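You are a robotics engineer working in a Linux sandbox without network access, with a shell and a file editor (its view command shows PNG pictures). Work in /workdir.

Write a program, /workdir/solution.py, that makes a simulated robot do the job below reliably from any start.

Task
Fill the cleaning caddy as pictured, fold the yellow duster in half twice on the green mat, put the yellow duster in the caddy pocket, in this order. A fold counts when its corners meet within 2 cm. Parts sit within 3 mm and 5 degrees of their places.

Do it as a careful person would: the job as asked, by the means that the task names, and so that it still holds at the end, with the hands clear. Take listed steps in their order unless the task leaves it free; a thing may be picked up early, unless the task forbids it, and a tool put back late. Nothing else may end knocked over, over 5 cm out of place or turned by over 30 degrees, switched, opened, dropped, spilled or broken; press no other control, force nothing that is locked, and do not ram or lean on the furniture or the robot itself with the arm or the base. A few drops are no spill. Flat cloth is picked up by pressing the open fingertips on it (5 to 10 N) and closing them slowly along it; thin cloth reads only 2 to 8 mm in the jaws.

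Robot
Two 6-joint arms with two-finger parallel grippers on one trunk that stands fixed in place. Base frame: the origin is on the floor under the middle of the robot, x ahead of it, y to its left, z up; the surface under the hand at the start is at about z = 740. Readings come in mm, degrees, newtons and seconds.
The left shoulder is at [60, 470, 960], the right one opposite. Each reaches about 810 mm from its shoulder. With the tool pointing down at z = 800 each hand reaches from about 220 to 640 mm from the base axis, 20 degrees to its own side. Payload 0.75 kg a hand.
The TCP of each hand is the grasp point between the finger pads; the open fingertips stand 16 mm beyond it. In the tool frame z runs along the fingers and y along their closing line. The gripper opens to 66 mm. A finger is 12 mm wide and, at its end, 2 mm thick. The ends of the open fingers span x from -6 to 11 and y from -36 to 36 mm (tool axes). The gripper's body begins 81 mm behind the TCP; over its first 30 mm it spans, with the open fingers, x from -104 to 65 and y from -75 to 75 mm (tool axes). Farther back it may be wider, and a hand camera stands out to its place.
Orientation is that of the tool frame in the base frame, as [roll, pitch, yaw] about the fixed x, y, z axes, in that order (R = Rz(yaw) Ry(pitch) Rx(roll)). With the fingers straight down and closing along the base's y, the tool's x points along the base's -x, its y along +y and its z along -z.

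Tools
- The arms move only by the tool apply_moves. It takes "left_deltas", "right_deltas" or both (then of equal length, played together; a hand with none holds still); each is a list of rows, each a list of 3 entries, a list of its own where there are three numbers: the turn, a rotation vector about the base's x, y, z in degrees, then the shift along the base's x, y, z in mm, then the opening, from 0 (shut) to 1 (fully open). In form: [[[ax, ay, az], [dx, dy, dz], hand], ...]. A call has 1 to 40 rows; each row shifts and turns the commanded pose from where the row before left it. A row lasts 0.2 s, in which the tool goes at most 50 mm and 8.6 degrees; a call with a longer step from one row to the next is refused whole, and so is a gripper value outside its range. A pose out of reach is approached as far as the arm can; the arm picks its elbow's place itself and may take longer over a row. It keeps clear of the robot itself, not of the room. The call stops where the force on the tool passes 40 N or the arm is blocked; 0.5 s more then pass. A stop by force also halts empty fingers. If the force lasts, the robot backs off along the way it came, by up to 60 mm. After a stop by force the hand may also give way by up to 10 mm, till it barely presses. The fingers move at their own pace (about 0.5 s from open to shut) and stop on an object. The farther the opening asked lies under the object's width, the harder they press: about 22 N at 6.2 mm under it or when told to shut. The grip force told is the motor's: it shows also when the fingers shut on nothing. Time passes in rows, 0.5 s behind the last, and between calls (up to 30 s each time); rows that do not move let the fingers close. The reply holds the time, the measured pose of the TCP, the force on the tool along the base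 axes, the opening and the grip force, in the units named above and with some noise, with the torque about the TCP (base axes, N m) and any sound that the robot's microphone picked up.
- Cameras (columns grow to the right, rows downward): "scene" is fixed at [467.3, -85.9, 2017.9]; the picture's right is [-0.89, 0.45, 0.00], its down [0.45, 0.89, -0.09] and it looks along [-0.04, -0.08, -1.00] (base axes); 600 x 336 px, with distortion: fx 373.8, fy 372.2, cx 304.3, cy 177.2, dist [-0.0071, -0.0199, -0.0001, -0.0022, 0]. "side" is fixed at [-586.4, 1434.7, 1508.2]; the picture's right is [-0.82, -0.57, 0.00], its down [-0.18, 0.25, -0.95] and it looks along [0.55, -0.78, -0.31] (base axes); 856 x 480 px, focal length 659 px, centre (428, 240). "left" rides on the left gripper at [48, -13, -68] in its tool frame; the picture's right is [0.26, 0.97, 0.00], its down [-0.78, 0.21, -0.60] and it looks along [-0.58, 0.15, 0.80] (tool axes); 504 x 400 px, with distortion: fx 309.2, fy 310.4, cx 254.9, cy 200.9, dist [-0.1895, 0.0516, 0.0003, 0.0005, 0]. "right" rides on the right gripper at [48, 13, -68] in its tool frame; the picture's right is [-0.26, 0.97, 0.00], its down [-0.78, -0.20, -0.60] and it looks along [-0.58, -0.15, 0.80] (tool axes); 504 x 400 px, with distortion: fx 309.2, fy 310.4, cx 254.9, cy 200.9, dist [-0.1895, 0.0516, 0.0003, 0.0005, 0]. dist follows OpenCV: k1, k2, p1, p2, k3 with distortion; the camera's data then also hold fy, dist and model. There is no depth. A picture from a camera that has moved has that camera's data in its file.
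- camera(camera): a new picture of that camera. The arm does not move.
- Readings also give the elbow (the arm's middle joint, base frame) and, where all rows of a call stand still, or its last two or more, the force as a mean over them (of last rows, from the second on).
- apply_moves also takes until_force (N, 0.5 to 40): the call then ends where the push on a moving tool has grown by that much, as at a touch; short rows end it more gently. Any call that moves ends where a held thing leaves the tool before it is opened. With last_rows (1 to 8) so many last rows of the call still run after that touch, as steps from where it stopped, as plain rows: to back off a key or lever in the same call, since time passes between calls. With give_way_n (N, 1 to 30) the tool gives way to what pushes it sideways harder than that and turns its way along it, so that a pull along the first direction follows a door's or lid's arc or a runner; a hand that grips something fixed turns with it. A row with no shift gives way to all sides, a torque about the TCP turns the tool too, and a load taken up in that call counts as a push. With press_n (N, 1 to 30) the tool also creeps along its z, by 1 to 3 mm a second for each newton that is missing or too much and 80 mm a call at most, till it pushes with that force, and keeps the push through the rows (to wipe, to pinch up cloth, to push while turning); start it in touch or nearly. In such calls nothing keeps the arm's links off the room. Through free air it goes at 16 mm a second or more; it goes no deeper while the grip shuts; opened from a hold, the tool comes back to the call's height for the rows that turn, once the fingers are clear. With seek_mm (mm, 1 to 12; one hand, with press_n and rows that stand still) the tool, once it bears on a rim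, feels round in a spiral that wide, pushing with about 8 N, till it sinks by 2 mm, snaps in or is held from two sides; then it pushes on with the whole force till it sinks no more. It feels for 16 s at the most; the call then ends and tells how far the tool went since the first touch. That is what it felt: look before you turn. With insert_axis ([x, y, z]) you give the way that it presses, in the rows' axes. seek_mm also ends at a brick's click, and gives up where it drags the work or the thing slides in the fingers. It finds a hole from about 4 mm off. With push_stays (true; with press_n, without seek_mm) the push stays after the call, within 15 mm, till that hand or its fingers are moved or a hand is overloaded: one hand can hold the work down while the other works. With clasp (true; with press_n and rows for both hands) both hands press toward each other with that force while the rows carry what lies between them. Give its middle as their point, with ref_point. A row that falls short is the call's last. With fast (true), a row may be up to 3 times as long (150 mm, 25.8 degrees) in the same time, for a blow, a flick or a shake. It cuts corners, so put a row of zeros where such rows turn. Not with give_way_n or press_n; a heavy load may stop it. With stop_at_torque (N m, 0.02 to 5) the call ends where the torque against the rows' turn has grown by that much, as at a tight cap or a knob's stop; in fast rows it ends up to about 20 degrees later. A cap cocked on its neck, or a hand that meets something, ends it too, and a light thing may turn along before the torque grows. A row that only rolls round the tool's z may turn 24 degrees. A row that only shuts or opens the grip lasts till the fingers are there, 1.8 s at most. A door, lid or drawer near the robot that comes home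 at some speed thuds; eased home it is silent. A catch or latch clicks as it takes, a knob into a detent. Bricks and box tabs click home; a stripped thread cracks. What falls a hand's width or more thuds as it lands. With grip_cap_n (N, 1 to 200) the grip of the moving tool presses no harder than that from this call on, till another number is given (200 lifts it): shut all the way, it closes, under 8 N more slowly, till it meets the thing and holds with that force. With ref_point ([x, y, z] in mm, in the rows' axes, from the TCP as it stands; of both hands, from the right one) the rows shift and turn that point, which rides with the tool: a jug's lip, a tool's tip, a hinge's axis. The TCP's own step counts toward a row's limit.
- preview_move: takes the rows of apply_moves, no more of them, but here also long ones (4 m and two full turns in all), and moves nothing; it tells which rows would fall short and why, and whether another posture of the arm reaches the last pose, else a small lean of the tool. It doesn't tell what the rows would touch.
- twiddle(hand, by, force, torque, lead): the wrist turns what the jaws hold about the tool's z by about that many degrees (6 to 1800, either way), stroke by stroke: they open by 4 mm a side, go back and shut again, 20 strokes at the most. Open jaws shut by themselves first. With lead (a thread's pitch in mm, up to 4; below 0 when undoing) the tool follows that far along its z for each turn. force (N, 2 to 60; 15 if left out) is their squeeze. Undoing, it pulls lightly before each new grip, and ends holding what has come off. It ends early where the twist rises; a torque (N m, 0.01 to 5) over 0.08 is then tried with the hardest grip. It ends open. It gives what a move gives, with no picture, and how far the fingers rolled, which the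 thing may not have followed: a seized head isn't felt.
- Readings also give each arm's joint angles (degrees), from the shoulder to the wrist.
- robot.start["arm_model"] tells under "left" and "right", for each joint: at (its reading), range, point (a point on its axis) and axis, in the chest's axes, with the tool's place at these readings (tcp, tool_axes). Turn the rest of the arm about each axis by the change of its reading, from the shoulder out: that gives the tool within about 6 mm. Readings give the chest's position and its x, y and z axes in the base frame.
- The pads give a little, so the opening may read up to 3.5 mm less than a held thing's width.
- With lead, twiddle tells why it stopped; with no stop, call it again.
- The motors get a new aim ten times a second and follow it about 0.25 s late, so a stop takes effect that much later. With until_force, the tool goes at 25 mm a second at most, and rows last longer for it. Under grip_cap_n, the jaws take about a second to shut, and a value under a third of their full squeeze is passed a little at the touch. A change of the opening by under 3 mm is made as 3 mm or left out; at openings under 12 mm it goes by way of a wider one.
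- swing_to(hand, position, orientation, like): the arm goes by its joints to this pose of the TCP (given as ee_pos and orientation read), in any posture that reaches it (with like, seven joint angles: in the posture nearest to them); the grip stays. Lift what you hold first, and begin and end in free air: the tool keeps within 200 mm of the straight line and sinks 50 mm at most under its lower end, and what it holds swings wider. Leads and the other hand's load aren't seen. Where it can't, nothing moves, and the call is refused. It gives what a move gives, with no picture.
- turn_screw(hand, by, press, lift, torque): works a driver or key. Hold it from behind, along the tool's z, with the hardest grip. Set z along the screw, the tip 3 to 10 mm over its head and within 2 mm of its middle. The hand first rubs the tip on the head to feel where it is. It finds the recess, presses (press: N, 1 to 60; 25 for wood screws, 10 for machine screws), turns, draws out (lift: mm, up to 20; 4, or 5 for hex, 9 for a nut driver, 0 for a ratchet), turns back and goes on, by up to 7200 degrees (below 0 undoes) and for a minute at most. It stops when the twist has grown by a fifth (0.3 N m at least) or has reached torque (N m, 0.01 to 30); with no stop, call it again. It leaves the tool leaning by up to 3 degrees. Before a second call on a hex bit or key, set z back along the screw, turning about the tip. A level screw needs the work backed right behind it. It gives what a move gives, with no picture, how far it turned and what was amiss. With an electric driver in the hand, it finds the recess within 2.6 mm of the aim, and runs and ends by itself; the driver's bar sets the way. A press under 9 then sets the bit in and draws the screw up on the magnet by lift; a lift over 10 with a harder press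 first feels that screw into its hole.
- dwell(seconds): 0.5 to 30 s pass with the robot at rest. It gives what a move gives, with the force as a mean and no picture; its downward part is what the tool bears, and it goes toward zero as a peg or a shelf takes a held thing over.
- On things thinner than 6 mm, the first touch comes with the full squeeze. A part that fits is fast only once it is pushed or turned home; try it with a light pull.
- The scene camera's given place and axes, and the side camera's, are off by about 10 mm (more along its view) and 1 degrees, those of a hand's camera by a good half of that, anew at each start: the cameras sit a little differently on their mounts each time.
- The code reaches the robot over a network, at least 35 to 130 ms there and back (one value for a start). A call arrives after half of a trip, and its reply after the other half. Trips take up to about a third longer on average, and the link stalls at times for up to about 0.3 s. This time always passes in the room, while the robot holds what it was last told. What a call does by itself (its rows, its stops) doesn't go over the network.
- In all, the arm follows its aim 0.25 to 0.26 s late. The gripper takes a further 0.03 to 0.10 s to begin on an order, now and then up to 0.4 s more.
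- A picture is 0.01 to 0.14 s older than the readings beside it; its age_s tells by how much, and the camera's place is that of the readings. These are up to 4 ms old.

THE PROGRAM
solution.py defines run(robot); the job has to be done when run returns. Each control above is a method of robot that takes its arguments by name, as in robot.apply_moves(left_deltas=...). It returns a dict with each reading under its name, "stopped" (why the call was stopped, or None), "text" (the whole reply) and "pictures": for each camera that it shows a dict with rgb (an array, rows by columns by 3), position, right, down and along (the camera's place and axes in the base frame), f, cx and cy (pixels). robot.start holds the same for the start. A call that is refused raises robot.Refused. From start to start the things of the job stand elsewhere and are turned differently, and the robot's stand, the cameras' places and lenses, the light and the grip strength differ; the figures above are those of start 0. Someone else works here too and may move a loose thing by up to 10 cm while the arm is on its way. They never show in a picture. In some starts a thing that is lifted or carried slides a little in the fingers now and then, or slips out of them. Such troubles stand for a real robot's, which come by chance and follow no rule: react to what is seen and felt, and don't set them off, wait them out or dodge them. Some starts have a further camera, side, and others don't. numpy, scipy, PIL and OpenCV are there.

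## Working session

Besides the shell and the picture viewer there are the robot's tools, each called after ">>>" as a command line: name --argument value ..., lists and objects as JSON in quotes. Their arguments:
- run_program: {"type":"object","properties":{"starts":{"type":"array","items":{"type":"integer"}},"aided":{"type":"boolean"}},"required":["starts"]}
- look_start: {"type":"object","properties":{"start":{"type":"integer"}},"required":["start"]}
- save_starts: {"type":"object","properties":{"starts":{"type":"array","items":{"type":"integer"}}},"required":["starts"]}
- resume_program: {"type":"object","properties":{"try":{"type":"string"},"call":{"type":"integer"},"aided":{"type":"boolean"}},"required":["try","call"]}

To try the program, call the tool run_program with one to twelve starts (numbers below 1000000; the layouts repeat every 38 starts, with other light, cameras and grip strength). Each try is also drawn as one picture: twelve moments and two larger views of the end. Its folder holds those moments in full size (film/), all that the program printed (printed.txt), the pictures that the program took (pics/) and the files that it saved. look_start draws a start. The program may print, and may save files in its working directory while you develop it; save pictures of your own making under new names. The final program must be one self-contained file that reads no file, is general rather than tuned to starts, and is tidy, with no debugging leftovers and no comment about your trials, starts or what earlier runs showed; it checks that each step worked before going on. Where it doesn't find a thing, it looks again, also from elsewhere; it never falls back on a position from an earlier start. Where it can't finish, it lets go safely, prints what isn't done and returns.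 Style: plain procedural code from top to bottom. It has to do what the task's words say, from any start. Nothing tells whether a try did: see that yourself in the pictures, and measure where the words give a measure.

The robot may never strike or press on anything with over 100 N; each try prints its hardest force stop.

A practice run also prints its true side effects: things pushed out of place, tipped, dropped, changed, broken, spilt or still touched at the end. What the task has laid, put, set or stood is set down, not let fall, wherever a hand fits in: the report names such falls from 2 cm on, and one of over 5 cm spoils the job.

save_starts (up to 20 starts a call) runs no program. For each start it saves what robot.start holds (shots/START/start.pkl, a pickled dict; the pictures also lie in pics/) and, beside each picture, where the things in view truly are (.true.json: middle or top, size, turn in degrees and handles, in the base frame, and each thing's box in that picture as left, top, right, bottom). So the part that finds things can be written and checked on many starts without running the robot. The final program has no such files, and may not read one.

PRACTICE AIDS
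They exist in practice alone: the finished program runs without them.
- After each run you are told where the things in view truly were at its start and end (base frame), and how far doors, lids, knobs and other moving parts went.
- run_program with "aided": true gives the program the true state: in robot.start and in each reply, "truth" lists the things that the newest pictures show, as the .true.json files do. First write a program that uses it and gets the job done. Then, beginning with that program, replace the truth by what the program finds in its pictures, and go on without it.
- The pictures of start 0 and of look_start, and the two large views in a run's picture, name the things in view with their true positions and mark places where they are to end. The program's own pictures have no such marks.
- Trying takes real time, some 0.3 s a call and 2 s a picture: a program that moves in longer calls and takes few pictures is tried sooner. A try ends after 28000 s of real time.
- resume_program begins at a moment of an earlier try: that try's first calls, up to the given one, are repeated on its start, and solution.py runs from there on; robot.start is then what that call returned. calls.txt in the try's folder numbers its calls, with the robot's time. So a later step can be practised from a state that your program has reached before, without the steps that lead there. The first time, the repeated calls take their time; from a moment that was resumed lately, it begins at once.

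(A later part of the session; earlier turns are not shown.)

>>> run_program --starts '[0,2,3,12,21,23,31,33]' --aided true

```text
start 0: the program ran to its end; ended at 150 s after 63 calls; force stops 0; side effects: none; picture: runs/011_start0/film.png
truly, at the start (base frame, mm): cleaning caddy middle [496.0, -529.0, 753.0], turned -92.0 degrees; contact spray can middle [306.0, 272.0, 792.0], turned -56.0 degrees; key polish bottle middle [548.0, 134.0, 788.0], turned 142.0 degrees; swab tube middle [579.0, 216.0, 782.0], turned -48.0 degrees; key brush middle [475.0, 73.0, 786.0], turned -59.0 degrees; head cleaner bottle middle [617.0, 140.0, 775.0], turned -5.0 degrees; fader grease pot middle [309.0, 60.0, 763.0], turned -157.0 degrees; dust blower middle [489.0, 254.0, 794.0], turned -165.0 degrees; cleaning cassette box middle [459.0, 160.0, 773.0], turned -109.0 degrees; screen wipes pack middle [415.0, 66.0, 770.0], turned -98.0 degrees; yellow duster middle [414.0, -217.0, 743.0], its own corners [[252.0, -90.0, 743.0], [285.0, -369.0, 744.0], [567.0, -340.0, 743.0], [534.0, -61.0, 743.0]], 100% lying open; green mat top [410.0, -185.0, 742.0], turned -90.0 degrees; caddy pocket top [423.0, -527.0, 746.0], turned -92.0 degrees; modular synth middle [440.0, 705.0, 772.0], turned -90.0 degrees; yellow patch plug middle [337.0, 534.0, 745.0], turned -176.0 degrees; yellow patch plug middle [293.0, 534.0, 745.0], turned -177.0 degrees
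truly, at the end (base frame, mm): cleaning caddy middle [496.0, -529.0, 753.0], turned -92.0 degrees; contact spray can middle [306.0, 272.0, 792.0], turned -56.0 degrees; key polish bottle middle [548.0, 134.0, 788.0], turned 142.0 degrees; swab tube middle [579.0, 216.0, 782.0], turned -48.0 degrees; key brush middle [475.0, 73.0, 786.0], turned -59.0 degrees; head cleaner bottle middle [617.0, 140.0, 775.0], turned -5.0 degrees; fader grease pot middle [309.0, 60.0, 763.0], turned -157.0 degrees; dust blower middle [489.0, 254.0, 794.0], turned -165.0 degrees; cleaning cassette box middle [459.0, 160.0, 773.0], turned -109.0 degrees; screen wipes pack middle [415.0, 66.0, 770.0], turned -98.0 degrees; yellow duster middle [414.0, -217.0, 743.0], its own corners [[252.0, -90.0, 743.0], [285.0, -369.0, 744.0], [567.0, -340.0, 743.0], [534.0, -61.0, 743.0]], 100% lying open; green mat top [410.0, -185.0, 742.0], turned -90.0 degrees; caddy pocket top [423.0, -527.0, 746.0], turned -92.0 degrees; orange patch lead middle [405.0, 362.0, 742.0]; yellow patch lead middle [315.0, 437.0, 742.0]; purple patch lead middle [495.0, 362.0, 742.0]
tion.py", line 762, in part_score
    seen = sample(unhidden(view), pixels).mean(1)
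           ~~~~~~^^^^^^^^^^^^^^^^^^^^^^^^
  File "solution.py", line 328, in sample
    values = cv2.remap(image, padded, None, cv2.INTER_LINEAR, borderValue=(outside,) * 4)
cv2.error: OpenCV(4.12.0) /io/opencv/modules/imgproc/src/imgwarp.cpp:1703: error: (-215:Assertion failed) !_map1.empty() in function 'remap'

start 2: the program ran to its end; ended at 727 s after 292 calls; force stops 1, the hardest at 40 N; side effects: care blower is still touched; care blower does not stay where it was left; picture: runs/011_start2/film.png
truly, at the start (base frame, mm): cleaning caddy middle [476.0, -413.0, 753.0], turned 97.0 degrees; contact spray can middle [777.0, 230.0, 792.0], turned 134.0 degrees; key polish bottle middle [531.0, 404.0, 788.0], turned -45.0 degrees; swab tube middle [747.0, 389.0, 782.0], turned 0.0 degrees; key brush middle [536.0, 268.0, 786.0], turned 174.0 degrees; head cleaner bottle middle [593.0, 230.0, 775.0], turned -6.0 degrees; fader grease pot middle [611.0, 324.0, 763.0], turned 71.0 degrees; dust blower middle [357.0, 399.0, 794.0], turned 70.0 degrees; cleaning cassette box middle [460.0, 236.0, 773.0], turned -110.0 degrees; screen wipes pack middle [439.0, 324.0, 770.0], turned 158.0 degrees; yellow duster middle [511.0, -36.0, 743.0], its own corners [[354.0, 98.0, 743.0], [376.0, -182.0, 744.0], [659.0, -165.0, 743.0], [637.0, 115.0, 743.0]], 100% lying open; green mat top [510.0, -35.0, 742.0], turned -90.0 degrees; caddy pocket top [548.0, -403.0, 746.0], turned 97.0 degrees; yellow patch plug middle [393.0, 684.0, 745.0], turned -177.0 degrees; yellow patch plug middle [437.0, 684.0, 745.0], turned -176.0 degrees; yellow patch lead middle [415.0, 587.0, 742.0]
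truly, at the end (base frame, mm): cleaning caddy middle [475.0, -420.0, 753.0], turned 99.0 degrees; contact spray can middle [343.0, -513.0, 798.0], turned 0.0 degrees; key polish bottle middle [337.0, -463.0, 784.0], turned 58.0 degrees; swab tube middle [329.0, -423.0, 799.0], turned -59.0 degrees; key brush middle [319.0, -367.0, 792.0], turned 106.0 degrees; head cleaner bottle middle [398.0, -506.0, 781.0], turned -123.0 degrees; fader grease pot middle [392.0, -448.0, 769.0], turned -19.0 degrees; dust blower middle [355.0, -109.0, 817.0], turned -65.0 degrees; cleaning cassette box middle [460.0, 236.0, 773.0], turned -110.0 degrees; screen wipes pack middle [439.0, 324.0, 770.0], turned 158.0 degrees; yellow duster middle [510.0, -35.0, 743.0], its own corners [[354.0, 100.0, 743.0], [373.0, -179.0, 744.0], [656.0, -166.0, 743.0], [637.0, 115.0, 743.0]], 100% lying open; green mat top [510.0, -35.0, 742.0], turned -90.0 degrees; caddy pocket top [547.0, -409.0, 746.0], turned 99.0 degrees; teal band t-shirt middle [572.0, -845.0, 742.0], its own corners (two of the hem, then the upper outer ends) [[340.0, -1011.0, 742.0], [340.0, -678.0, 742.0], [686.0, -592.0, 743.0], [687.0, -1097.0, 743.0]], the middle of its top edge [774.0, -845.0, 742.0], 100% lying open; caddy leaflet middle [794.0, -35.0, 873.0], turned -90.0 degrees
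TROUBLE the fader grease pot is not where it was
TROUBLE the dust blower is not in the hand

start 3: the program ran to its end; ended at 728 s after 289 calls; force stops 1, the hardest at 40 N; side effects: care blower is still touched; care blower does not stay where it was left; picture: runs/011_start3/film.png
truly, at the start (base frame, mm): cleaning caddy middle [471.0, -455.0, 753.0], turned 103.0 degrees; contact spray can middle [559.0, 207.0, 792.0], turned -19.0 degrees; key polish bottle middle [347.0, 202.0, 788.0], turned 78.0 degrees; swab tube middle [651.0, 319.0, 782.0], turned 174.0 degrees; key brush middle [601.0, 141.0, 786.0], turned 38.0 degrees; head cleaner bottle middle [280.0, 218.0, 775.0], turned 117.0 degrees; fader grease pot middle [336.0, 336.0, 763.0], turned -179.0 degrees; dust blower middle [642.0, 230.0, 794.0], turned -72.0 degrees; cleaning cassette box middle [528.0, 308.0, 773.0], turned -57.0 degrees; screen wipes pack middle [411.0, 190.0, 770.0], turned -113.0 degrees; yellow duster middle [470.0, -66.0, 743.0], its own corners [[320.0, 75.0, 743.0], [328.0, -206.0, 744.0], [612.0, -202.0, 743.0], [603.0, 79.0, 743.0]], 100% lying open; green mat top [460.0, -85.0, 742.0], turned -90.0 degrees; caddy pocket top [543.0, -438.0, 746.0], turned 103.0 degrees; modular synth middle [490.0, 805.0, 772.0], turned -90.0 degrees; yellow patch plug middle [387.0, 634.0, 745.0], turned -176.0 degrees; yellow patch plug middle [343.0, 634.0, 745.0], turned -177.0 degrees
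truly, at the end (base frame, mm): cleaning caddy middle [474.0, -451.0, 753.0], turned 101.0 degrees; contact spray can middle [356.0, -604.0, 774.0], turned 170.0 degrees; key polish bottle middle [335.0, -499.0, 794.0], turned 2.0 degrees; swab tube middle [342.0, -464.0, 808.0], turned -11.0 degrees; key brush middle [316.0, -425.0, 812.0], turned -42.0 degrees; head cleaner bottle middle [414.0, -545.0, 801.0], turned 24.0 degrees; fader grease pot middle [390.0, -483.0, 776.0], turned 87.0 degrees; dust blower middle [304.0, -41.0, 818.0], turned -118.0 degrees; cleaning cassette box middle [528.0, 308.0, 773.0], turned -57.0 degrees; screen wipes pack middle [411.0, 190.0, 770.0], turned -113.0 degrees; yellow duster middle [470.0, -66.0, 743.0], its own corners [[319.0, 75.0, 743.0], [328.0, -206.0, 744.0], [612.0, -202.0, 743.0], [603.0, 79.0, 743.0]], 100% lying open; green mat top [460.0, -85.0, 742.0], turned -90.0 degrees; caddy pocket top [546.0, -436.0, 746.0], turned 101.0 degrees; teal band t-shirt middle [521.0, -895.0, 742.0], its own corners (two of the hem, then the upper outer ends) [[290.0, -1062.0, 742.0], [290.0, -729.0, 742.0], [636.0, -643.0, 743.0], [636.0, -1147.0, 743.0]], the middle of its top edge [724.0, -895.0, 742.0], 100% lying open; caddy leaflet middle [738.0, -79.0, 873.0], turned -91.0 degrees
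TROUBLE the dust blower is not in the hand

start 12: the program ran to its end; ended at 624 s after 286 calls; force stops 0; side effects: care blower is still touched; care blower does not stay where it was left; picture: runs/011_start12/film.png
truly, at the start (base frame, mm): cleaning caddy middle [472.0, -394.0, 753.0], turned -102.0 degrees; contact spray can middle [317.0, 220.0, 794.0], turned -133.0 degrees; key polish bottle middle [495.0, 256.0, 788.0], turned -109.0 degrees; swab tube middle [379.0, 246.0, 782.0], turned 180.0 degrees; key brush middle [718.0, 295.0, 786.0], turned -171.0 degrees; head cleaner bottle middle [291.0, 109.0, 777.0], turned -91.0 degrees; fader grease pot middle [570.0, 417.0, 763.0], turned 29.0 degrees; dust blower middle [582.0, 340.0, 794.0], turned 8.0 degrees; cleaning cassette box middle [410.0, 349.0, 773.0], turned -80.0 degrees; screen wipes pack middle [350.0, 369.0, 770.0], turned -87.0 degrees; yellow duster middle [448.0, 17.0, 743.0], its own corners [[297.0, 157.0, 743.0], [307.0, -124.0, 744.0], [591.0, -118.0, 743.0], [580.0, 163.0, 743.0]], 100% lying open; green mat top [460.0, 15.0, 742.0], turned -90.0 degrees; caddy pocket top [400.0, -378.0, 746.0], turned -102.0 degrees
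truly, at the end (base frame, mm): cleaning caddy middle [471.0, -394.0, 753.0], turned -102.0 degrees; contact spray can middle [630.0, -356.0, 798.0], turned 176.0 degrees; key polish bottle middle [617.0, -407.0, 794.0], turned 159.0 degrees; swab tube middle [607.0, -456.0, 788.0], turned 166.0 degrees; key brush middle [597.0, -499.0, 792.0], turned 71.0 degrees; head cleaner bottle middle [576.0, -340.0, 781.0], turned -163.0 degrees; fader grease pot middle [560.0, -397.0, 769.0], turned -59.0 degrees; dust blower middle [304.0, -147.0, 822.0], turned -67.0 degrees; cleaning cassette box middle [410.0, 349.0, 773.0], turned -80.0 degrees; screen wipes pack middle [350.0, 369.0, 770.0], turned -87.0 degrees; yellow duster middle [447.0, 17.0, 743.0], its own corners [[296.0, 156.0, 743.0], [306.0, -124.0, 744.0], [590.0, -117.0, 743.0], [579.0, 162.0, 743.0]], 100% lying open; green mat top [460.0, 15.0, 742.0], turned -90.0 degrees; caddy pocket top [399.0, -378.0, 746.0], turned -102.0 degrees; caddy leaflet middle [744.0, 15.0, 873.0], turned -90.0 degrees
TROUBLE the dust blower is not in the hand

start 21: the program ran to its end; ended at 608 s after 266 calls; force stops 0; side effects: care blower is still touched; care blower does not stay where it was left; picture: runs/011_start21/film.png
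truly, at the start (base frame, mm): cleaning caddy middle [486.0, -427.0, 753.0], turned -94.0 degrees; contact spray can middle [410.0, 150.0, 792.0], turned 178.0 degrees; key polish bottle middle [485.0, 193.0, 788.0], turned -97.0 degrees; swab tube middle [319.0, 159.0, 782.0], turned -90.0 degrees; key brush middle [543.0, 143.0, 786.0], turned -118.0 degrees; head cleaner bottle middle [592.0, 263.0, 775.0], turned 72.0 degrees; fader grease pot middle [524.0, 309.0, 763.0], turned -44.0 degrees; dust blower middle [610.0, 194.0, 794.0], turned 91.0 degrees; cleaning cassette box middle [434.0, 292.0, 773.0], turned -50.0 degrees; screen wipes pack middle [748.0, 195.0, 770.0], turned -109.0 degrees; yellow duster middle [475.0, -102.0, 743.0], its own corners [[311.0, 23.0, 743.0], [348.0, -256.0, 744.0], [630.0, -223.0, 743.0], [593.0, 56.0, 743.0]], 100% lying open; green mat top [460.0, -85.0, 742.0], turned -90.0 degrees; caddy pocket top [413.0, -422.0, 746.0], turned -94.0 degrees; yellow patch plug middle [343.0, 634.0, 745.0], turned -177.0 degrees; yellow patch plug middle [387.0, 634.0, 745.0], turned -176.0 degrees; orange patch plug middle [433.0, 559.0, 745.0], turned -177.0 degrees
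truly, at the end (base frame, mm): cleaning caddy middle [487.0, -427.0, 753.0], turned -94.0 degrees; contact spray can middle [643.0, -342.0, 818.0], turned -158.0 degrees; key polish bottle middle [634.0, -417.0, 794.0], turned 169.0 degrees; swab tube middle [629.0, -469.0, 788.0], turned -79.0 degrees; key brush middle [592.0, -516.0, 778.0], turned 92.0 degrees; head cleaner bottle middle [582.0, -359.0, 781.0], turned -23.0 degrees; fader grease pot middle [576.0, -418.0, 769.0], turned -139.0 degrees; dust blower middle [309.0, -40.0, 819.0], turned 59.0 degrees; cleaning cassette box middle [434.0, 292.0, 773.0], turned -50.0 degrees; screen wipes pack middle [748.0, 195.0, 770.0], turned -109.0 degrees; yellow duster middle [475.0, -102.0, 743.0], its own corners [[311.0, 23.0, 743.0], [348.0, -256.0, 744.0], [630.0, -223.0, 743.0], [593.0, 56.0, 743.0]], 100% lying open; green mat top [460.0, -85.0, 742.0], turned -90.0 degrees; caddy pocket top [413.0, -422.0, 746.0], turned -94.0 degrees; caddy leaflet middle [740.0, -69.0, 873.0], turned -89.0 degrees
TROUBLE the dust blower is not in the hand

start 23: the program ran to its end; ended at 664 s after 287 calls; force stops 0; side effects: care blower is still touched; care blower does not stay where it was left; picture: runs/011_start23/film.png
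truly, at the start (base frame, mm): cleaning caddy middle [444.0, -398.0, 753.0], turned -88.0 degrees; contact spray can middle [428.0, 225.0, 792.0], turned -55.0 degrees; key polish bottle middle [324.0, 210.0, 788.0], turned 58.0 degrees; swab tube middle [487.0, 259.0, 782.0], turned 95.0 degrees; key brush middle [703.0, 208.0, 786.0], turned 179.0 degrees; head cleaner bottle middle [582.0, 425.0, 775.0], turned -60.0 degrees; fader grease pot middle [584.0, 343.0, 763.0], turned -160.0 degrees; dust blower middle [584.0, 219.0, 794.0], turned -102.0 degrees; cleaning cassette box middle [376.0, 317.0, 773.0], turned -55.0 degrees; screen wipes pack middle [255.0, 311.0, 770.0], turned -109.0 degrees; yellow duster middle [406.0, -12.0, 743.0], its own corners [[254.0, 127.0, 743.0], [266.0, -154.0, 744.0], [550.0, -146.0, 743.0], [537.0, 135.0, 743.0]], 100% lying open; green mat top [410.0, -35.0, 742.0], turned -90.0 degrees; caddy pocket top [371.0, -401.0, 746.0], turned -88.0 degrees
truly, at the end (base frame, mm): cleaning caddy middle [444.0, -398.0, 753.0], turned -88.0 degrees; contact spray can middle [587.0, -320.0, 798.0], turned -125.0 degrees; key polish bottle middle [612.0, -369.0, 787.0], turned -58.0 degrees; swab tube middle [592.0, -423.0, 788.0], turned 98.0 degrees; key brush middle [594.0, -467.0, 792.0], turned 47.0 degrees; head cleaner bottle middle [531.0, -320.0, 781.0], turned 175.0 degrees; fader grease pot middle [532.0, -377.0, 769.0], turned 113.0 degrees; dust blower middle [304.0, -39.0, 824.0], turned -132.0 degrees; cleaning cassette box middle [376.0, 317.0, 773.0], turned -55.0 degrees; screen wipes pack middle [255.0, 311.0, 770.0], turned -109.0 degrees; yellow duster middle [406.0, -12.0, 743.0], its own corners [[254.0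, 127.0, 743.0], [266.0, -154.0, 744.0], [550.0, -146.0, 743.0], [537.0, 135.0, 743.0]], 100% lying open; green mat top [410.0, -35.0, 742.0], turned -90.0 degrees; caddy pocket top [371.0, -401.0, 746.0], turned -88.0 degrees; caddy leaflet middle [694.0, -47.0, 873.0], turned -91.0 degrees
TROUBLE the contact spray can is not where it was
TROUBLE the dust blower is not in the hand

start 31: the program ran to its end; ended at 561 s after 242 calls; force stops 0; side effects: care blower is still touched; care blower does not stay where it was left; picture: runs/011_start31/film.png
truly, at the start (base frame, mm): cleaning caddy middle [511.0, -458.0, 753.0], turned 96.0 degrees; contact spray can middle [779.0, 224.0, 792.0], turned 89.0 degrees; key polish bottle middle [489.0, 215.0, 788.0], turned 144.0 degrees; swab tube middle [568.0, 187.0, 782.0], turned -85.0 degrees; key brush middle [575.0, 259.0, 786.0], turned -2.0 degrees; head cleaner bottle middle [391.0, 282.0, 775.0], turned 164.0 degrees; fader grease pot middle [303.0, 208.0, 763.0], turned 132.0 degrees; dust blower middle [703.0, 348.0, 794.0], turned -127.0 degrees; cleaning cassette box middle [464.0, 359.0, 773.0], turned -106.0 degrees; screen wipes pack middle [409.0, 194.0, 770.0], turned -88.0 degrees; yellow duster middle [444.0, -20.0, 743.0], its own corners [[287.0, 114.0, 743.0], [309.0, -166.0, 744.0], [592.0, -149.0, 743.0], [570.0, 131.0, 743.0]], 100% lying open; green mat top [460.0, -35.0, 742.0], turned -90.0 degrees; caddy pocket top [584.0, -451.0, 746.0], turned 96.0 degrees; yellow patch plug middle [343.0, 684.0, 745.0], turned -177.0 degrees; yellow patch plug middle [387.0, 684.0, 745.0], turned -176.0 degrees; yellow patch lead middle [365.0, 587.0, 742.0]
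truly, at the end (base frame, mm): cleaning caddy middle [510.0, -459.0, 753.0], turned 96.0 degrees; contact spray can middle [779.0, 224.0, 792.0], turned 89.0 degrees; key polish bottle middle [368.0, -491.0, 794.0], turned 41.0 degrees; swab tube middle [362.0, -443.0, 788.0], turned -77.0 degrees; key brush middle [358.0, -396.0, 792.0], turned -88.0 degrees; head cleaner bottle middle [428.0, -542.0, 781.0], turned 45.0 degrees; fader grease pot middle [424.0, -484.0, 769.0], turned 46.0 degrees; dust blower middle [343.0, -65.0, 822.0], turned -173.0 degrees; cleaning cassette box middle [464.0, 359.0, 773.0], turned -106.0 degrees; screen wipes pack middle [409.0, 194.0, 770.0], turned -88.0 degrees; yellow duster middle [444.0, -20.0, 743.0], its own corners [[287.0, 114.0, 743.0], [309.0, -167.0, 744.0], [592.0, -149.0, 743.0], [570.0, 131.0, 743.0]], 100% lying open; green mat top [460.0, -35.0, 742.0], turned -90.0 degrees; caddy pocket top [583.0, -452.0, 746.0], turned 96.0 degrees; teal band t-shirt middle [521.0, -845.0, 742.0], its own corners (two of the hem, then the upper outer ends) [[290.0, -1012.0, 742.0], [290.0, -679.0, 742.0], [636.0, -593.0, 743.0], [636.0, -1097.0, 743.0]], the middle of its top edge [724.0, -845.0, 742.0], 100% lying open; caddy leaflet middle [744.0, -35.0, 873.0], turned -90.0 degrees
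TROUBLE there is no way to take the contact spray can
TROUBLE there is no way to take the contact spray can
TROUBLE there is no way to take the contact spray can
TROUBLE the dust blower is not in the hand

start 33: the program ran to its end; ended at 642 s after 277 calls; force stops 0; side effects: care blower is still touched; picture: runs/011_start33/film.png
truly, at the start (base frame, mm): cleaning caddy middle [515.0, -527.0, 753.0], turned 80.0 degrees; contact spray can middle [741.0, 209.0, 792.0], turned -140.0 degrees; key polish bottle middle [474.0, 91.0, 788.0], turned -123.0 degrees; swab tube middle [673.0, 172.0, 782.0], turned 92.0 degrees; key brush middle [567.0, 203.0, 786.0], turned 17.0 degrees; head cleaner bottle middle [380.0, 232.0, 775.0], turned 105.0 degrees; fader grease pot middle [749.0, 330.0, 763.0], turned 89.0 degrees; dust blower middle [374.0, 106.0, 794.0], turned -36.0 degrees; cleaning cassette box middle [488.0, 186.0, 773.0], turned -57.0 degrees; screen wipes pack middle [655.0, 98.0, 770.0], turned -92.0 degrees; yellow duster middle [515.0, -152.0, 743.0], its own corners [[358.0, -18.0, 743.0], [380.0, -298.0, 744.0], [663.0, -281.0, 743.0], [641.0, -1.0, 743.0]], 100% lying open; green mat top [510.0, -135.0, 742.0], turned -90.0 degrees; caddy pocket top [588.0, -539.0, 746.0], turned 80.0 degrees; yellow patch plug middle [393.0, 584.0, 745.0], turned -177.0 degrees; yellow patch plug middle [437.0, 584.0, 745.0], turned -176.0 degrees; modular synth middle [540.0, 755.0, 772.0], turned -90.0 degrees
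truly, at the end (base frame, mm): cleaning caddy middle [524.0, -526.0, 753.0], turned 80.0 degrees; contact spray can middle [368.0, -573.0, 798.0], turned 45.0 degrees; key polish bottle middle [386.0, -532.0, 814.0], turned -81.0 degrees; swab tube middle [387.0, -471.0, 788.0], turned 90.0 degrees; key brush middle [395.0, -426.0, 792.0], turned -69.0 degrees; head cleaner bottle middle [423.0, -583.0, 781.0], turned -29.0 degrees; fader grease pot middle [436.0, -526.0, 776.0], turned 62.0 degrees; dust blower middle [439.0, -458.0, 833.0], turned 46.0 degrees; cleaning cassette box middle [488.0, 186.0, 773.0], turned -57.0 degrees; screen wipes pack middle [655.0, 98.0, 770.0], turned -92.0 degrees; yellow duster middle [515.0, -152.0, 743.0], its own corners [[358.0, -18.0, 743.0], [380.0, -298.0, 744.0], [663.0, -281.0, 743.0], [641.0, -1.0, 743.0]], 100% lying open; green mat top [510.0, -135.0, 742.0], turned -90.0 degrees; caddy pocket top [597.0, -539.0, 746.0], turned 80.0 degrees; yellow patch plug middle [393.0, 584.0, 745.0], turned -177.0 degrees; yellow patch plug middle [437.0, 584.0, 745.0], turned -176.0 degrees; yellow patch lead middle [415.0, 487.0, 742.0]
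TROUBLE the dust blower is not in the hand
```

```bash
cd /workdir; ls; wc -l src/*; ls runs | tail -20
```

```text
__pycache__
an2.py
b1.py
b2.py
b3.py
b4.py
build.sh
cad.py
cadgeo.pkl
dev.py
e1.py
e2.py
e3.py
ed.py
errfit.py
head.py
kin.py
mont.py
pics
plot.py
poses0.pkl
poses41.pkl
poses49.pkl
poses66.pkl
poses97.pkl
runs
sheet.py
shots
solution.py
src
start0
t1.py
t_cad.py
t_cad2.py
t_cal.py
t_cal2.py
t_col.py
t_col2.py
t_ctl.py
t_drift.py
t_lead.py
t_leaf.py
t_model.py
t_part.py
t_plan.py
t_reach.py
t_tip.py
v
vis.py
  329 src/p1_base.py
  131 src/p2_calib.py
  137 src/p3_room.py
  243 src/p4_parts.py
   81 src/p5_caddy.py
  112 src/p6_plan.py
  290 src/p7_handle.py
   63 src/x_log.py
 1386 total
008_start0
008_start12
008_start18
008_start21
008_start26
008_start3
009_start0
009_start12
009_start21
009_start3
010_start21
010_start3
011_start0
011_start12
011_start2
011_start21
011_start23
011_start3
011_start31
011_start33
```

```bash
cd /workdir; cat src/p1_base.py
```

```text
"""Fill the cleaning caddy, fold the duster twice and lay it in the caddy's pocket.

Lengths are in mm and angles in degrees. A pose is a position and a rotation matrix in the base frame.
"""
import cv2
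import numpy as np
from scipy.spatial.transform import Rotation

# ---------------------------------------------------------------- the robot

HANDS = ('left', 'right')
SHOULDER = {'left': np.array([60., 470., 960.]), 'right': np.array([60., -470., 960.])}
SENSE = {'left': -1, 'right': 1}
UPPER_ARM, FOREARM, WRIST_TO_TCP = np.array([59.55, 0., 300.]), 300., 199.7
JOINT_LOW = np.array([-150., -45., 26., -100., 6., -168.])
JOINT_HIGH = np.array([150., 70., 165., 100., 120., 168.])
CAMERA_AT = {'left': np.array([47.3, -12.6, -67.]), 'right': np.array([47.5, 12.6, -68.6])}
CAMERA_TURN = {'left': [-31.155, -23.985, 72.43], 'right': [-25.677, -33.36, 100.8]}
FULL_OPENING = 66.
# The likely size of an arm's errors: its joints (6), its camera's place and turn (3 + 3), its foot's place and lean (3 + 2).
ERROR_SPREAD = np.array([1., .4, .4, 2.5, 1.5, 2.5, 4, 4, 4, .35, .35, .1, 3.5, 3.5, 1.2, .3, .3])
UP = np.array([0., 0., 1.])
TABLE = 740.


class Trouble(Exception):
    """A step did not work."""


# ---------------------------------------------------------------- geometry

def rot_z(angle):
    c, s = np.cos(np.radians(angle)), np.sin(np.radians(angle))
    return np.array([[c, -s, 0.], [s, c, 0.], [0., 0., 1.]])


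def rot_y(angle):
    c, s = np.cos(np.radians(angle)), np.sin(np.radians(angle))
    return np.array([[c, 0., s], [0., 1., 0.], [-s, 0., c]])


def turn(vector):
    return Rotation.from_rotvec(vector, degrees=True).as_matrix()


def turn_of(R):
    return Rotation.from_matrix(R).as_rotvec(degrees=True)


def norm(v):
    return np.linalg.norm(v, axis=-1)


def unit(v):
    return v / np.maximum(norm(v), 1e-9)[..., None]


def heading(v):
    return np.degrees(np.arctan2(v[1], v[0]))


def wrap(angle, period=360.):
    return (angle + period / 2) % period - period / 2


def at_height(p, z):
    return np.array([p[0], p[1], z])


def compose(outer, inner):
    return outer[0] + outer[1] @ inner[0], outer[1] @ inner[1]


def invert(frame):
    return -frame[0] @ frame[1], frame[1].T


def refine(misfit, x, prior, spread, tolerance, noise):
    """One Gauss-Newton step on x; misfits well beyond the tolerance count for little."""
    now = misfit(x)
    slopes = np.array([(misfit(x + step) - now) * 1e3 for step in np.diag(spread) / 1e3]).reshape(len(x), -1)
    weighted = slopes / (1 + (now / tolerance) ** 2) / noise ** 2
    return x - spread * np.linalg.solve(weighted @ slopes.T + np.eye(len(x)), weighted @ now + (x - prior) / spread)


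def tool_frame(towards, tilt=0., roll=0.):
    """Fingers down, leaning by tilt to point towards a heading; with no roll they close across that heading."""
    return rot_z(towards) @ rot_y(180 - tilt) @ rot_z(roll)


def forward(hand, q):
    """The tool's pose at these joint angles."""
    s = SENSE[hand]
    R = rot_z(s * q[0]) @ rot_y(q[1])
    p = SHOULDER[hand] + R @ UPPER_ARM
    R = R @ rot_y(q[2])
    p = p + R[:, 2] * FOREARM
    R = R @ rot_z(s * q[3]) @ rot_y(q[4]) @ rot_z(s * q[5])
    return p + R[:, 2] * WRIST_TO_TCP, R


def inverse(hand, p, R):
    """The joint angles, elbow up, for a pose of the tool; the arm is stretched towards a pose out of reach."""
    s = SENSE[hand]
    w = p - R[:, 2] * WRIST_TO_TCP - SHOULDER[hand]
    upper, crank = norm(UPPER_ARM), np.arctan2(UPPER_ARM[0], UPPER_ARM[2])
    bend = np.arccos(np.clip((w @ w - upper ** 2 - FOREARM ** 2) / (2 * upper * FOREARM), -1, 1))
    lean = np.arctan2(norm(w[:2]), w[2]) - np.arctan2(FOREARM * np.sin(bend), upper + FOREARM * np.cos(bend))
    M = (rot_z(heading(w)) @ rot_y(np.degrees(lean + bend))).T @ R
    return np.degrees([s * np.arctan2(w[1], w[0]), lean - crank, bend + crank, s * np.arctan2(M[1, 2], M[0, 2]),
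                       np.arccos(np.clip(M[2, 2], -1, 1)), s * np.arctan2(M[2, 1], -M[2, 0])])


def joint_room(hand, p, R):
    """By how many degrees the joints stay inside their comfortable range at this pose; below 0 if they don't."""
    q = inverse(hand, p, R)
    return min(np.min(q - JOINT_LOW), np.min(JOINT_HIGH - q))


# ---------------------------------------------------------------- moving

def note_readings(bot, reply):
    for hand in HANDS:
        R = Rotation.from_euler('xyz', reply[hand + '_orientation'], degrees=True).as_matrix()
        bot[hand].update(read=inverse(hand, np.array(reply[hand + '_ee_pos']), R), gap=reply[hand + '_opening'],
                         force=np.array(reply[hand + '_wrist_force']))
    bot['stopped'] = reply['stopped']


def wake(robot):
    """The program's picture of the robot: for each arm its readings, its last command and its calibration."""
    bot = {'robot': robot, 'gains': {}}
    for hand in HANDS:
        bot[hand] = {'errors': 0 * ERROR_SPREAD, 'grip': 1.}
    note_readings(bot, robot.start)
    for hand in HANDS:
        anchor(bot, hand)
    return bot


def friction_leads(q):
    """How far each joint's command leads its reading while it turns backward and forward; the shoulder's load adds to it."""
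    upper, fore, tool = np.sin(np.radians([q[1] + 11, q[1] + q[2], q[1] + q[2] + q[4]]))
    return np.array([[-.14, -.35 - 1.35 * upper - .7 * fore - .15 * tool, -.8, -.1, -.2, -.15],
                     [.14, -.05 - .35 * upper - .1 * tool, -.1, .1, .22, .15]])


def anchor(bot, hand):
    """Rows only shift the command, so set it outright, to where the hand is now."""
    arm = bot[hand]
    arm['aim'] = arm['read'] + friction_leads(arm['read']).mean(0)
    p, R = forward(hand, arm['aim'])
    angles = Rotation.from_matrix(R).as_euler('xyz', degrees=True)
    note_readings(bot, bot['robot'].swing_to(hand=hand, position=p.tolist(), orientation=angles.tolist(),
                                             like=np.insert(arm['read'], 2, 0).tolist()))


def true_pose(hand, read, errors):
    p, R = forward(hand, read + errors[:6])
    lean = turn([*errors[15:], 0])
    return SHOULDER[hand] + errors[12:15] + lean @ (p - SHOULDER[hand]), lean @ R


def reading_for(hand, p, R, errors):
    lean = turn([*errors[15:], 0])
    return inverse(hand, SHOULDER[hand] + (p - SHOULDER[hand] - errors[12:15]) @ lean, lean.T @ R) - errors[:6]


def pose(bot, hand):
    return true_pose(hand, bot[hand]['read'], bot[hand]['errors'])


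def joints(bot, hand):
    """The joint angles that would put a faultless arm's tool where this one's is."""
    return inverse(hand, *pose(bot, hand))


def steps(count):
    """Fractions of a way that start and end gently."""
    t = np.arange(1, count + 1) / count
    return t - .6 * np.sin(2 * np.pi * t) / (2 * np.pi)


def line(hand, start, end, pace=25.):
    """Joint angles, one set a row, along the straight way between two poses."""
    (p, R), (p_end, R_end) = start, end
    spin = turn_of(R_end @ R.T)
    count = int(max(1, np.ceil(max(norm(p_end - p) / pace, norm(spin) / 5))))
    return [inverse(hand, p + (p_end - p) * t, turn(spin * t) @ R) for t in steps(count)]


def arc(hand, q, q_end, pace=28.):
    """Joint angles, one set a row, turning all joints evenly."""
    poses = [forward(hand, q + (q_end - q) * t) for t in np.linspace(0, 1, 7)]
    length = sum(norm(b[0] - a[0]) for a, b in zip(poses, poses[1:]))
    angle = sum(norm(turn_of(b[1] @ a[1].T)) for a, b in zip(poses, poses[1:]))
    return [q + (q_end - q) * t for t in steps(int(max(1, np.ceil(max(length / pace, angle / 12)))))]


def aims_for(hand, arm, path):
    """The commands that make the soft, sticking joints follow a path."""
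    at, aim, aims = arm['read'].copy(), arm['aim'].copy(), []
    for q in path:
        wanted = reading_for(hand, *forward(hand, q), arm['errors'])
        moves, leads = np.abs(wanted - at) > .04, friction_leads(wanted)
        aim[moves] = (wanted + np.where(wanted > at, leads[1], leads[0]))[moves]
        at[moves] = wanted[moves]
        aims.append(aim.copy())
    return aims


def row_between(hand, q, q_next, grip):
    (p, R), (p_next, R_next) = forward(hand, q), forward(hand, q_next)
    return [turn_of(R_next @ R.T).tolist(), (p_next - p).tolist(), float(grip)]


def play(bot, aims, grips=None, **options):
    """Send lists of commanded joint angles, and of openings, to one or both arms."""
    count = max(len(a) for a in aims.values())
    rows, last = {hand: [] for hand in aims}, {hand: bot[hand]['aim'] for hand in aims}
    for i in range(count):
        goal = {hand: aims[hand][min(i, len(aims[hand]) - 1)] for hand in aims}
        whole = [row_between(hand, last[hand], goal[hand], 0) for hand in aims]
        parts = int(max(1, np.ceil(max(max(norm(spin) / 8, norm(shift) / 46) for spin, shift, _ in whole))))
        for hand in aims:
            if grips and hand in grips:
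                bot[hand]['grip'] = grips[hand][min(i, len(grips[hand]) - 1)]
            between = np.linspace(last[hand], goal[hand], parts + 1)
            rows[hand] += [row_between(hand, a, b, bot[hand]['grip']) for a, b in zip(between, between[1:])]
        last = goal
    for hand in aims:
        bot[hand]['aim'] = last[hand]
    for first in range(0, len(rows[hand]), 40):
        deltas = {hand + '_deltas': rows[hand][first:first + 40] for hand in aims}
        note_readings(bot, bot['robot'].apply_moves(**deltas, **options))
        if bot['stopped']:
            break


def follow(bot, paths, grips=None, **options):
    """Lead one or both arms along paths of joint angles."""
    play(bot, {hand: aims_for(hand, bot[hand], paths[hand]) for hand in paths}, grips, **options)


def move(bot, hand, p, R, pace=25., **options):
    follow(bot, {hand: line(hand, pose(bot, hand), (p, R), pace)}, **options)


def settle(bot, hand, p, R, within, tries=3):
    """Nudge the joints until the tool is truly at this pose."""
    arm = bot[hand]
    for _ in range(tries):
        if norm(pose(bot, hand)[0] - p) < within:
            return
        off = reading_for(hand, p, R, arm['errors']) - arm['read']
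        lead, leads = arm['aim'] - arm['read'], friction_leads(arm['read'])
        lead = np.where(off > 0, np.maximum(lead, leads[1] - .1), np.minimum(lead, leads[0] + .1))
        play(bot, {hand: [np.where(np.abs(off) > [.05, .05, .08, .12, .12, .3], arm['read'] + off + lead, arm['aim'])]})


def set_grip(bot, hand, gap, rows=1):
    grips = np.linspace(bot[hand]['grip'], np.clip(gap / FULL_OPENING, 0, 1), rows + 1)[1:]
    play(bot, {hand: [bot[hand]['aim']] * rows}, {hand: grips})


# ---------------------------------------------------------------- seeing

def camera_pose(hand, read, errors):
    p, R = true_pose(hand, read, errors)
    return p + R @ (CAMERA_AT[hand] + errors[6:9]), R @ turn(errors[9:12]) @ turn(CAMERA_TURN[hand])


def place_camera(view, errors):
    p, R = true_pose(view['camera'], view['read'], errors)
    view['p'], view['R'] = camera_pose(view['camera'], view['read'], errors)
    view['mount'] = ((view['p'] - p) @ R, R.T @ view['R'])


def view_of(bot, camera, picture):
    axes = np.array([picture['right'], picture['down'], picture['along']], float).T
    rgb = cv2.GaussianBlur(picture['rgb'].astype(np.float32), (0, 0), .7) * bot['gains'].get(camera, 1)
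    view = {'camera': camera, 'rgb': rgb,
            'p': np.array(picture['position'], float), 'R': Rotation.from_matrix(axes).as_matrix(),
            'f': np.array([picture['f'], picture.get('fy', picture['f'])]),
            'c': np.array([picture['cx'], picture['cy']]), 'dist': np.array(picture.get('dist', np.zeros(5)), float)}
    if camera in HANDS:
        R = view['R'] @ turn(CAMERA_TURN[camera]).T
        view['read'] = inverse(camera, view['p'] - R @ CAMERA_AT[camera], R)
        view['gap'] = bot[camera]['gap']
        place_camera(view, bot[camera]['errors'])
    elif camera in bot:
        view['p'], view['R'] = bot[camera]
    return view


def look(bot, camera):
    return view_of(bot, camera, bot['robot'].camera(camera=camera)['pictures'][camera])


def project(view, points):
    """Pixels of points in the base frame; points far outside the view land far outside the picture."""
    local = (points - view['p']) @ view['R']
    x, y = (local[..., i] / np.maximum(local[..., 2], 1e-3) for i in (0, 1))
    r2 = np.minimum(x * x + y * y, 2.5)
    k1, k2, p1, p2, k3 = view['dist']
    gain = 1 + r2 * (k1 + r2 * (k2 + r2 * k3))
    bent = np.stack([x * gain + 2 * p1 * x * y + p2 * (r2 + 2 * x * x),
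                     y * gain + 2 * p2 * x * y + p1 * (r2 + 2 * y * y)], -1)
    return np.clip(bent * view['f'] + view['c'], -1e4, 1e4)


def rays(view, pixels):
    """Directions of pixels in the camera's axes."""
    K = np.array([[view['f'][0], 0, view['c'][0]], [0, view['f'][1], view['c'][1]], [0, 0, 1]])
    flat = cv2.undistortPointsIter(np.asarray(pixels, float).reshape(-1, 1, 2), K, view['dist'], None, None,
                                   (cv2.TERM_CRITERIA_COUNT, 20, 0))[:, 0]
    return np.c_[flat, np.ones(len(flat))]


def on_level(p, directions, z):
    return p + directions * ((z - p[2]) / np.minimum(directions[..., 2], -1e-3))[..., None]


def sample(image, pixels, outside=0.):
    """Values of an image at pixels of any shape."""
    flat = pixels.reshape(-1, 2).astype(np.float32)
    padded = np.concatenate([flat, np.zeros((-len(flat) % 1024, 2), np.float32)]).reshape(-1, 1024, 2)
    values = cv2.remap(image, padded, None, cv2.INTER_LINEAR, borderValue=(outside,) * 4)
    return values.reshape((-1,) + image.shape[2:])[:len(flat)].reshape(pixels.shape[:-1] + image.shape[2:])
```

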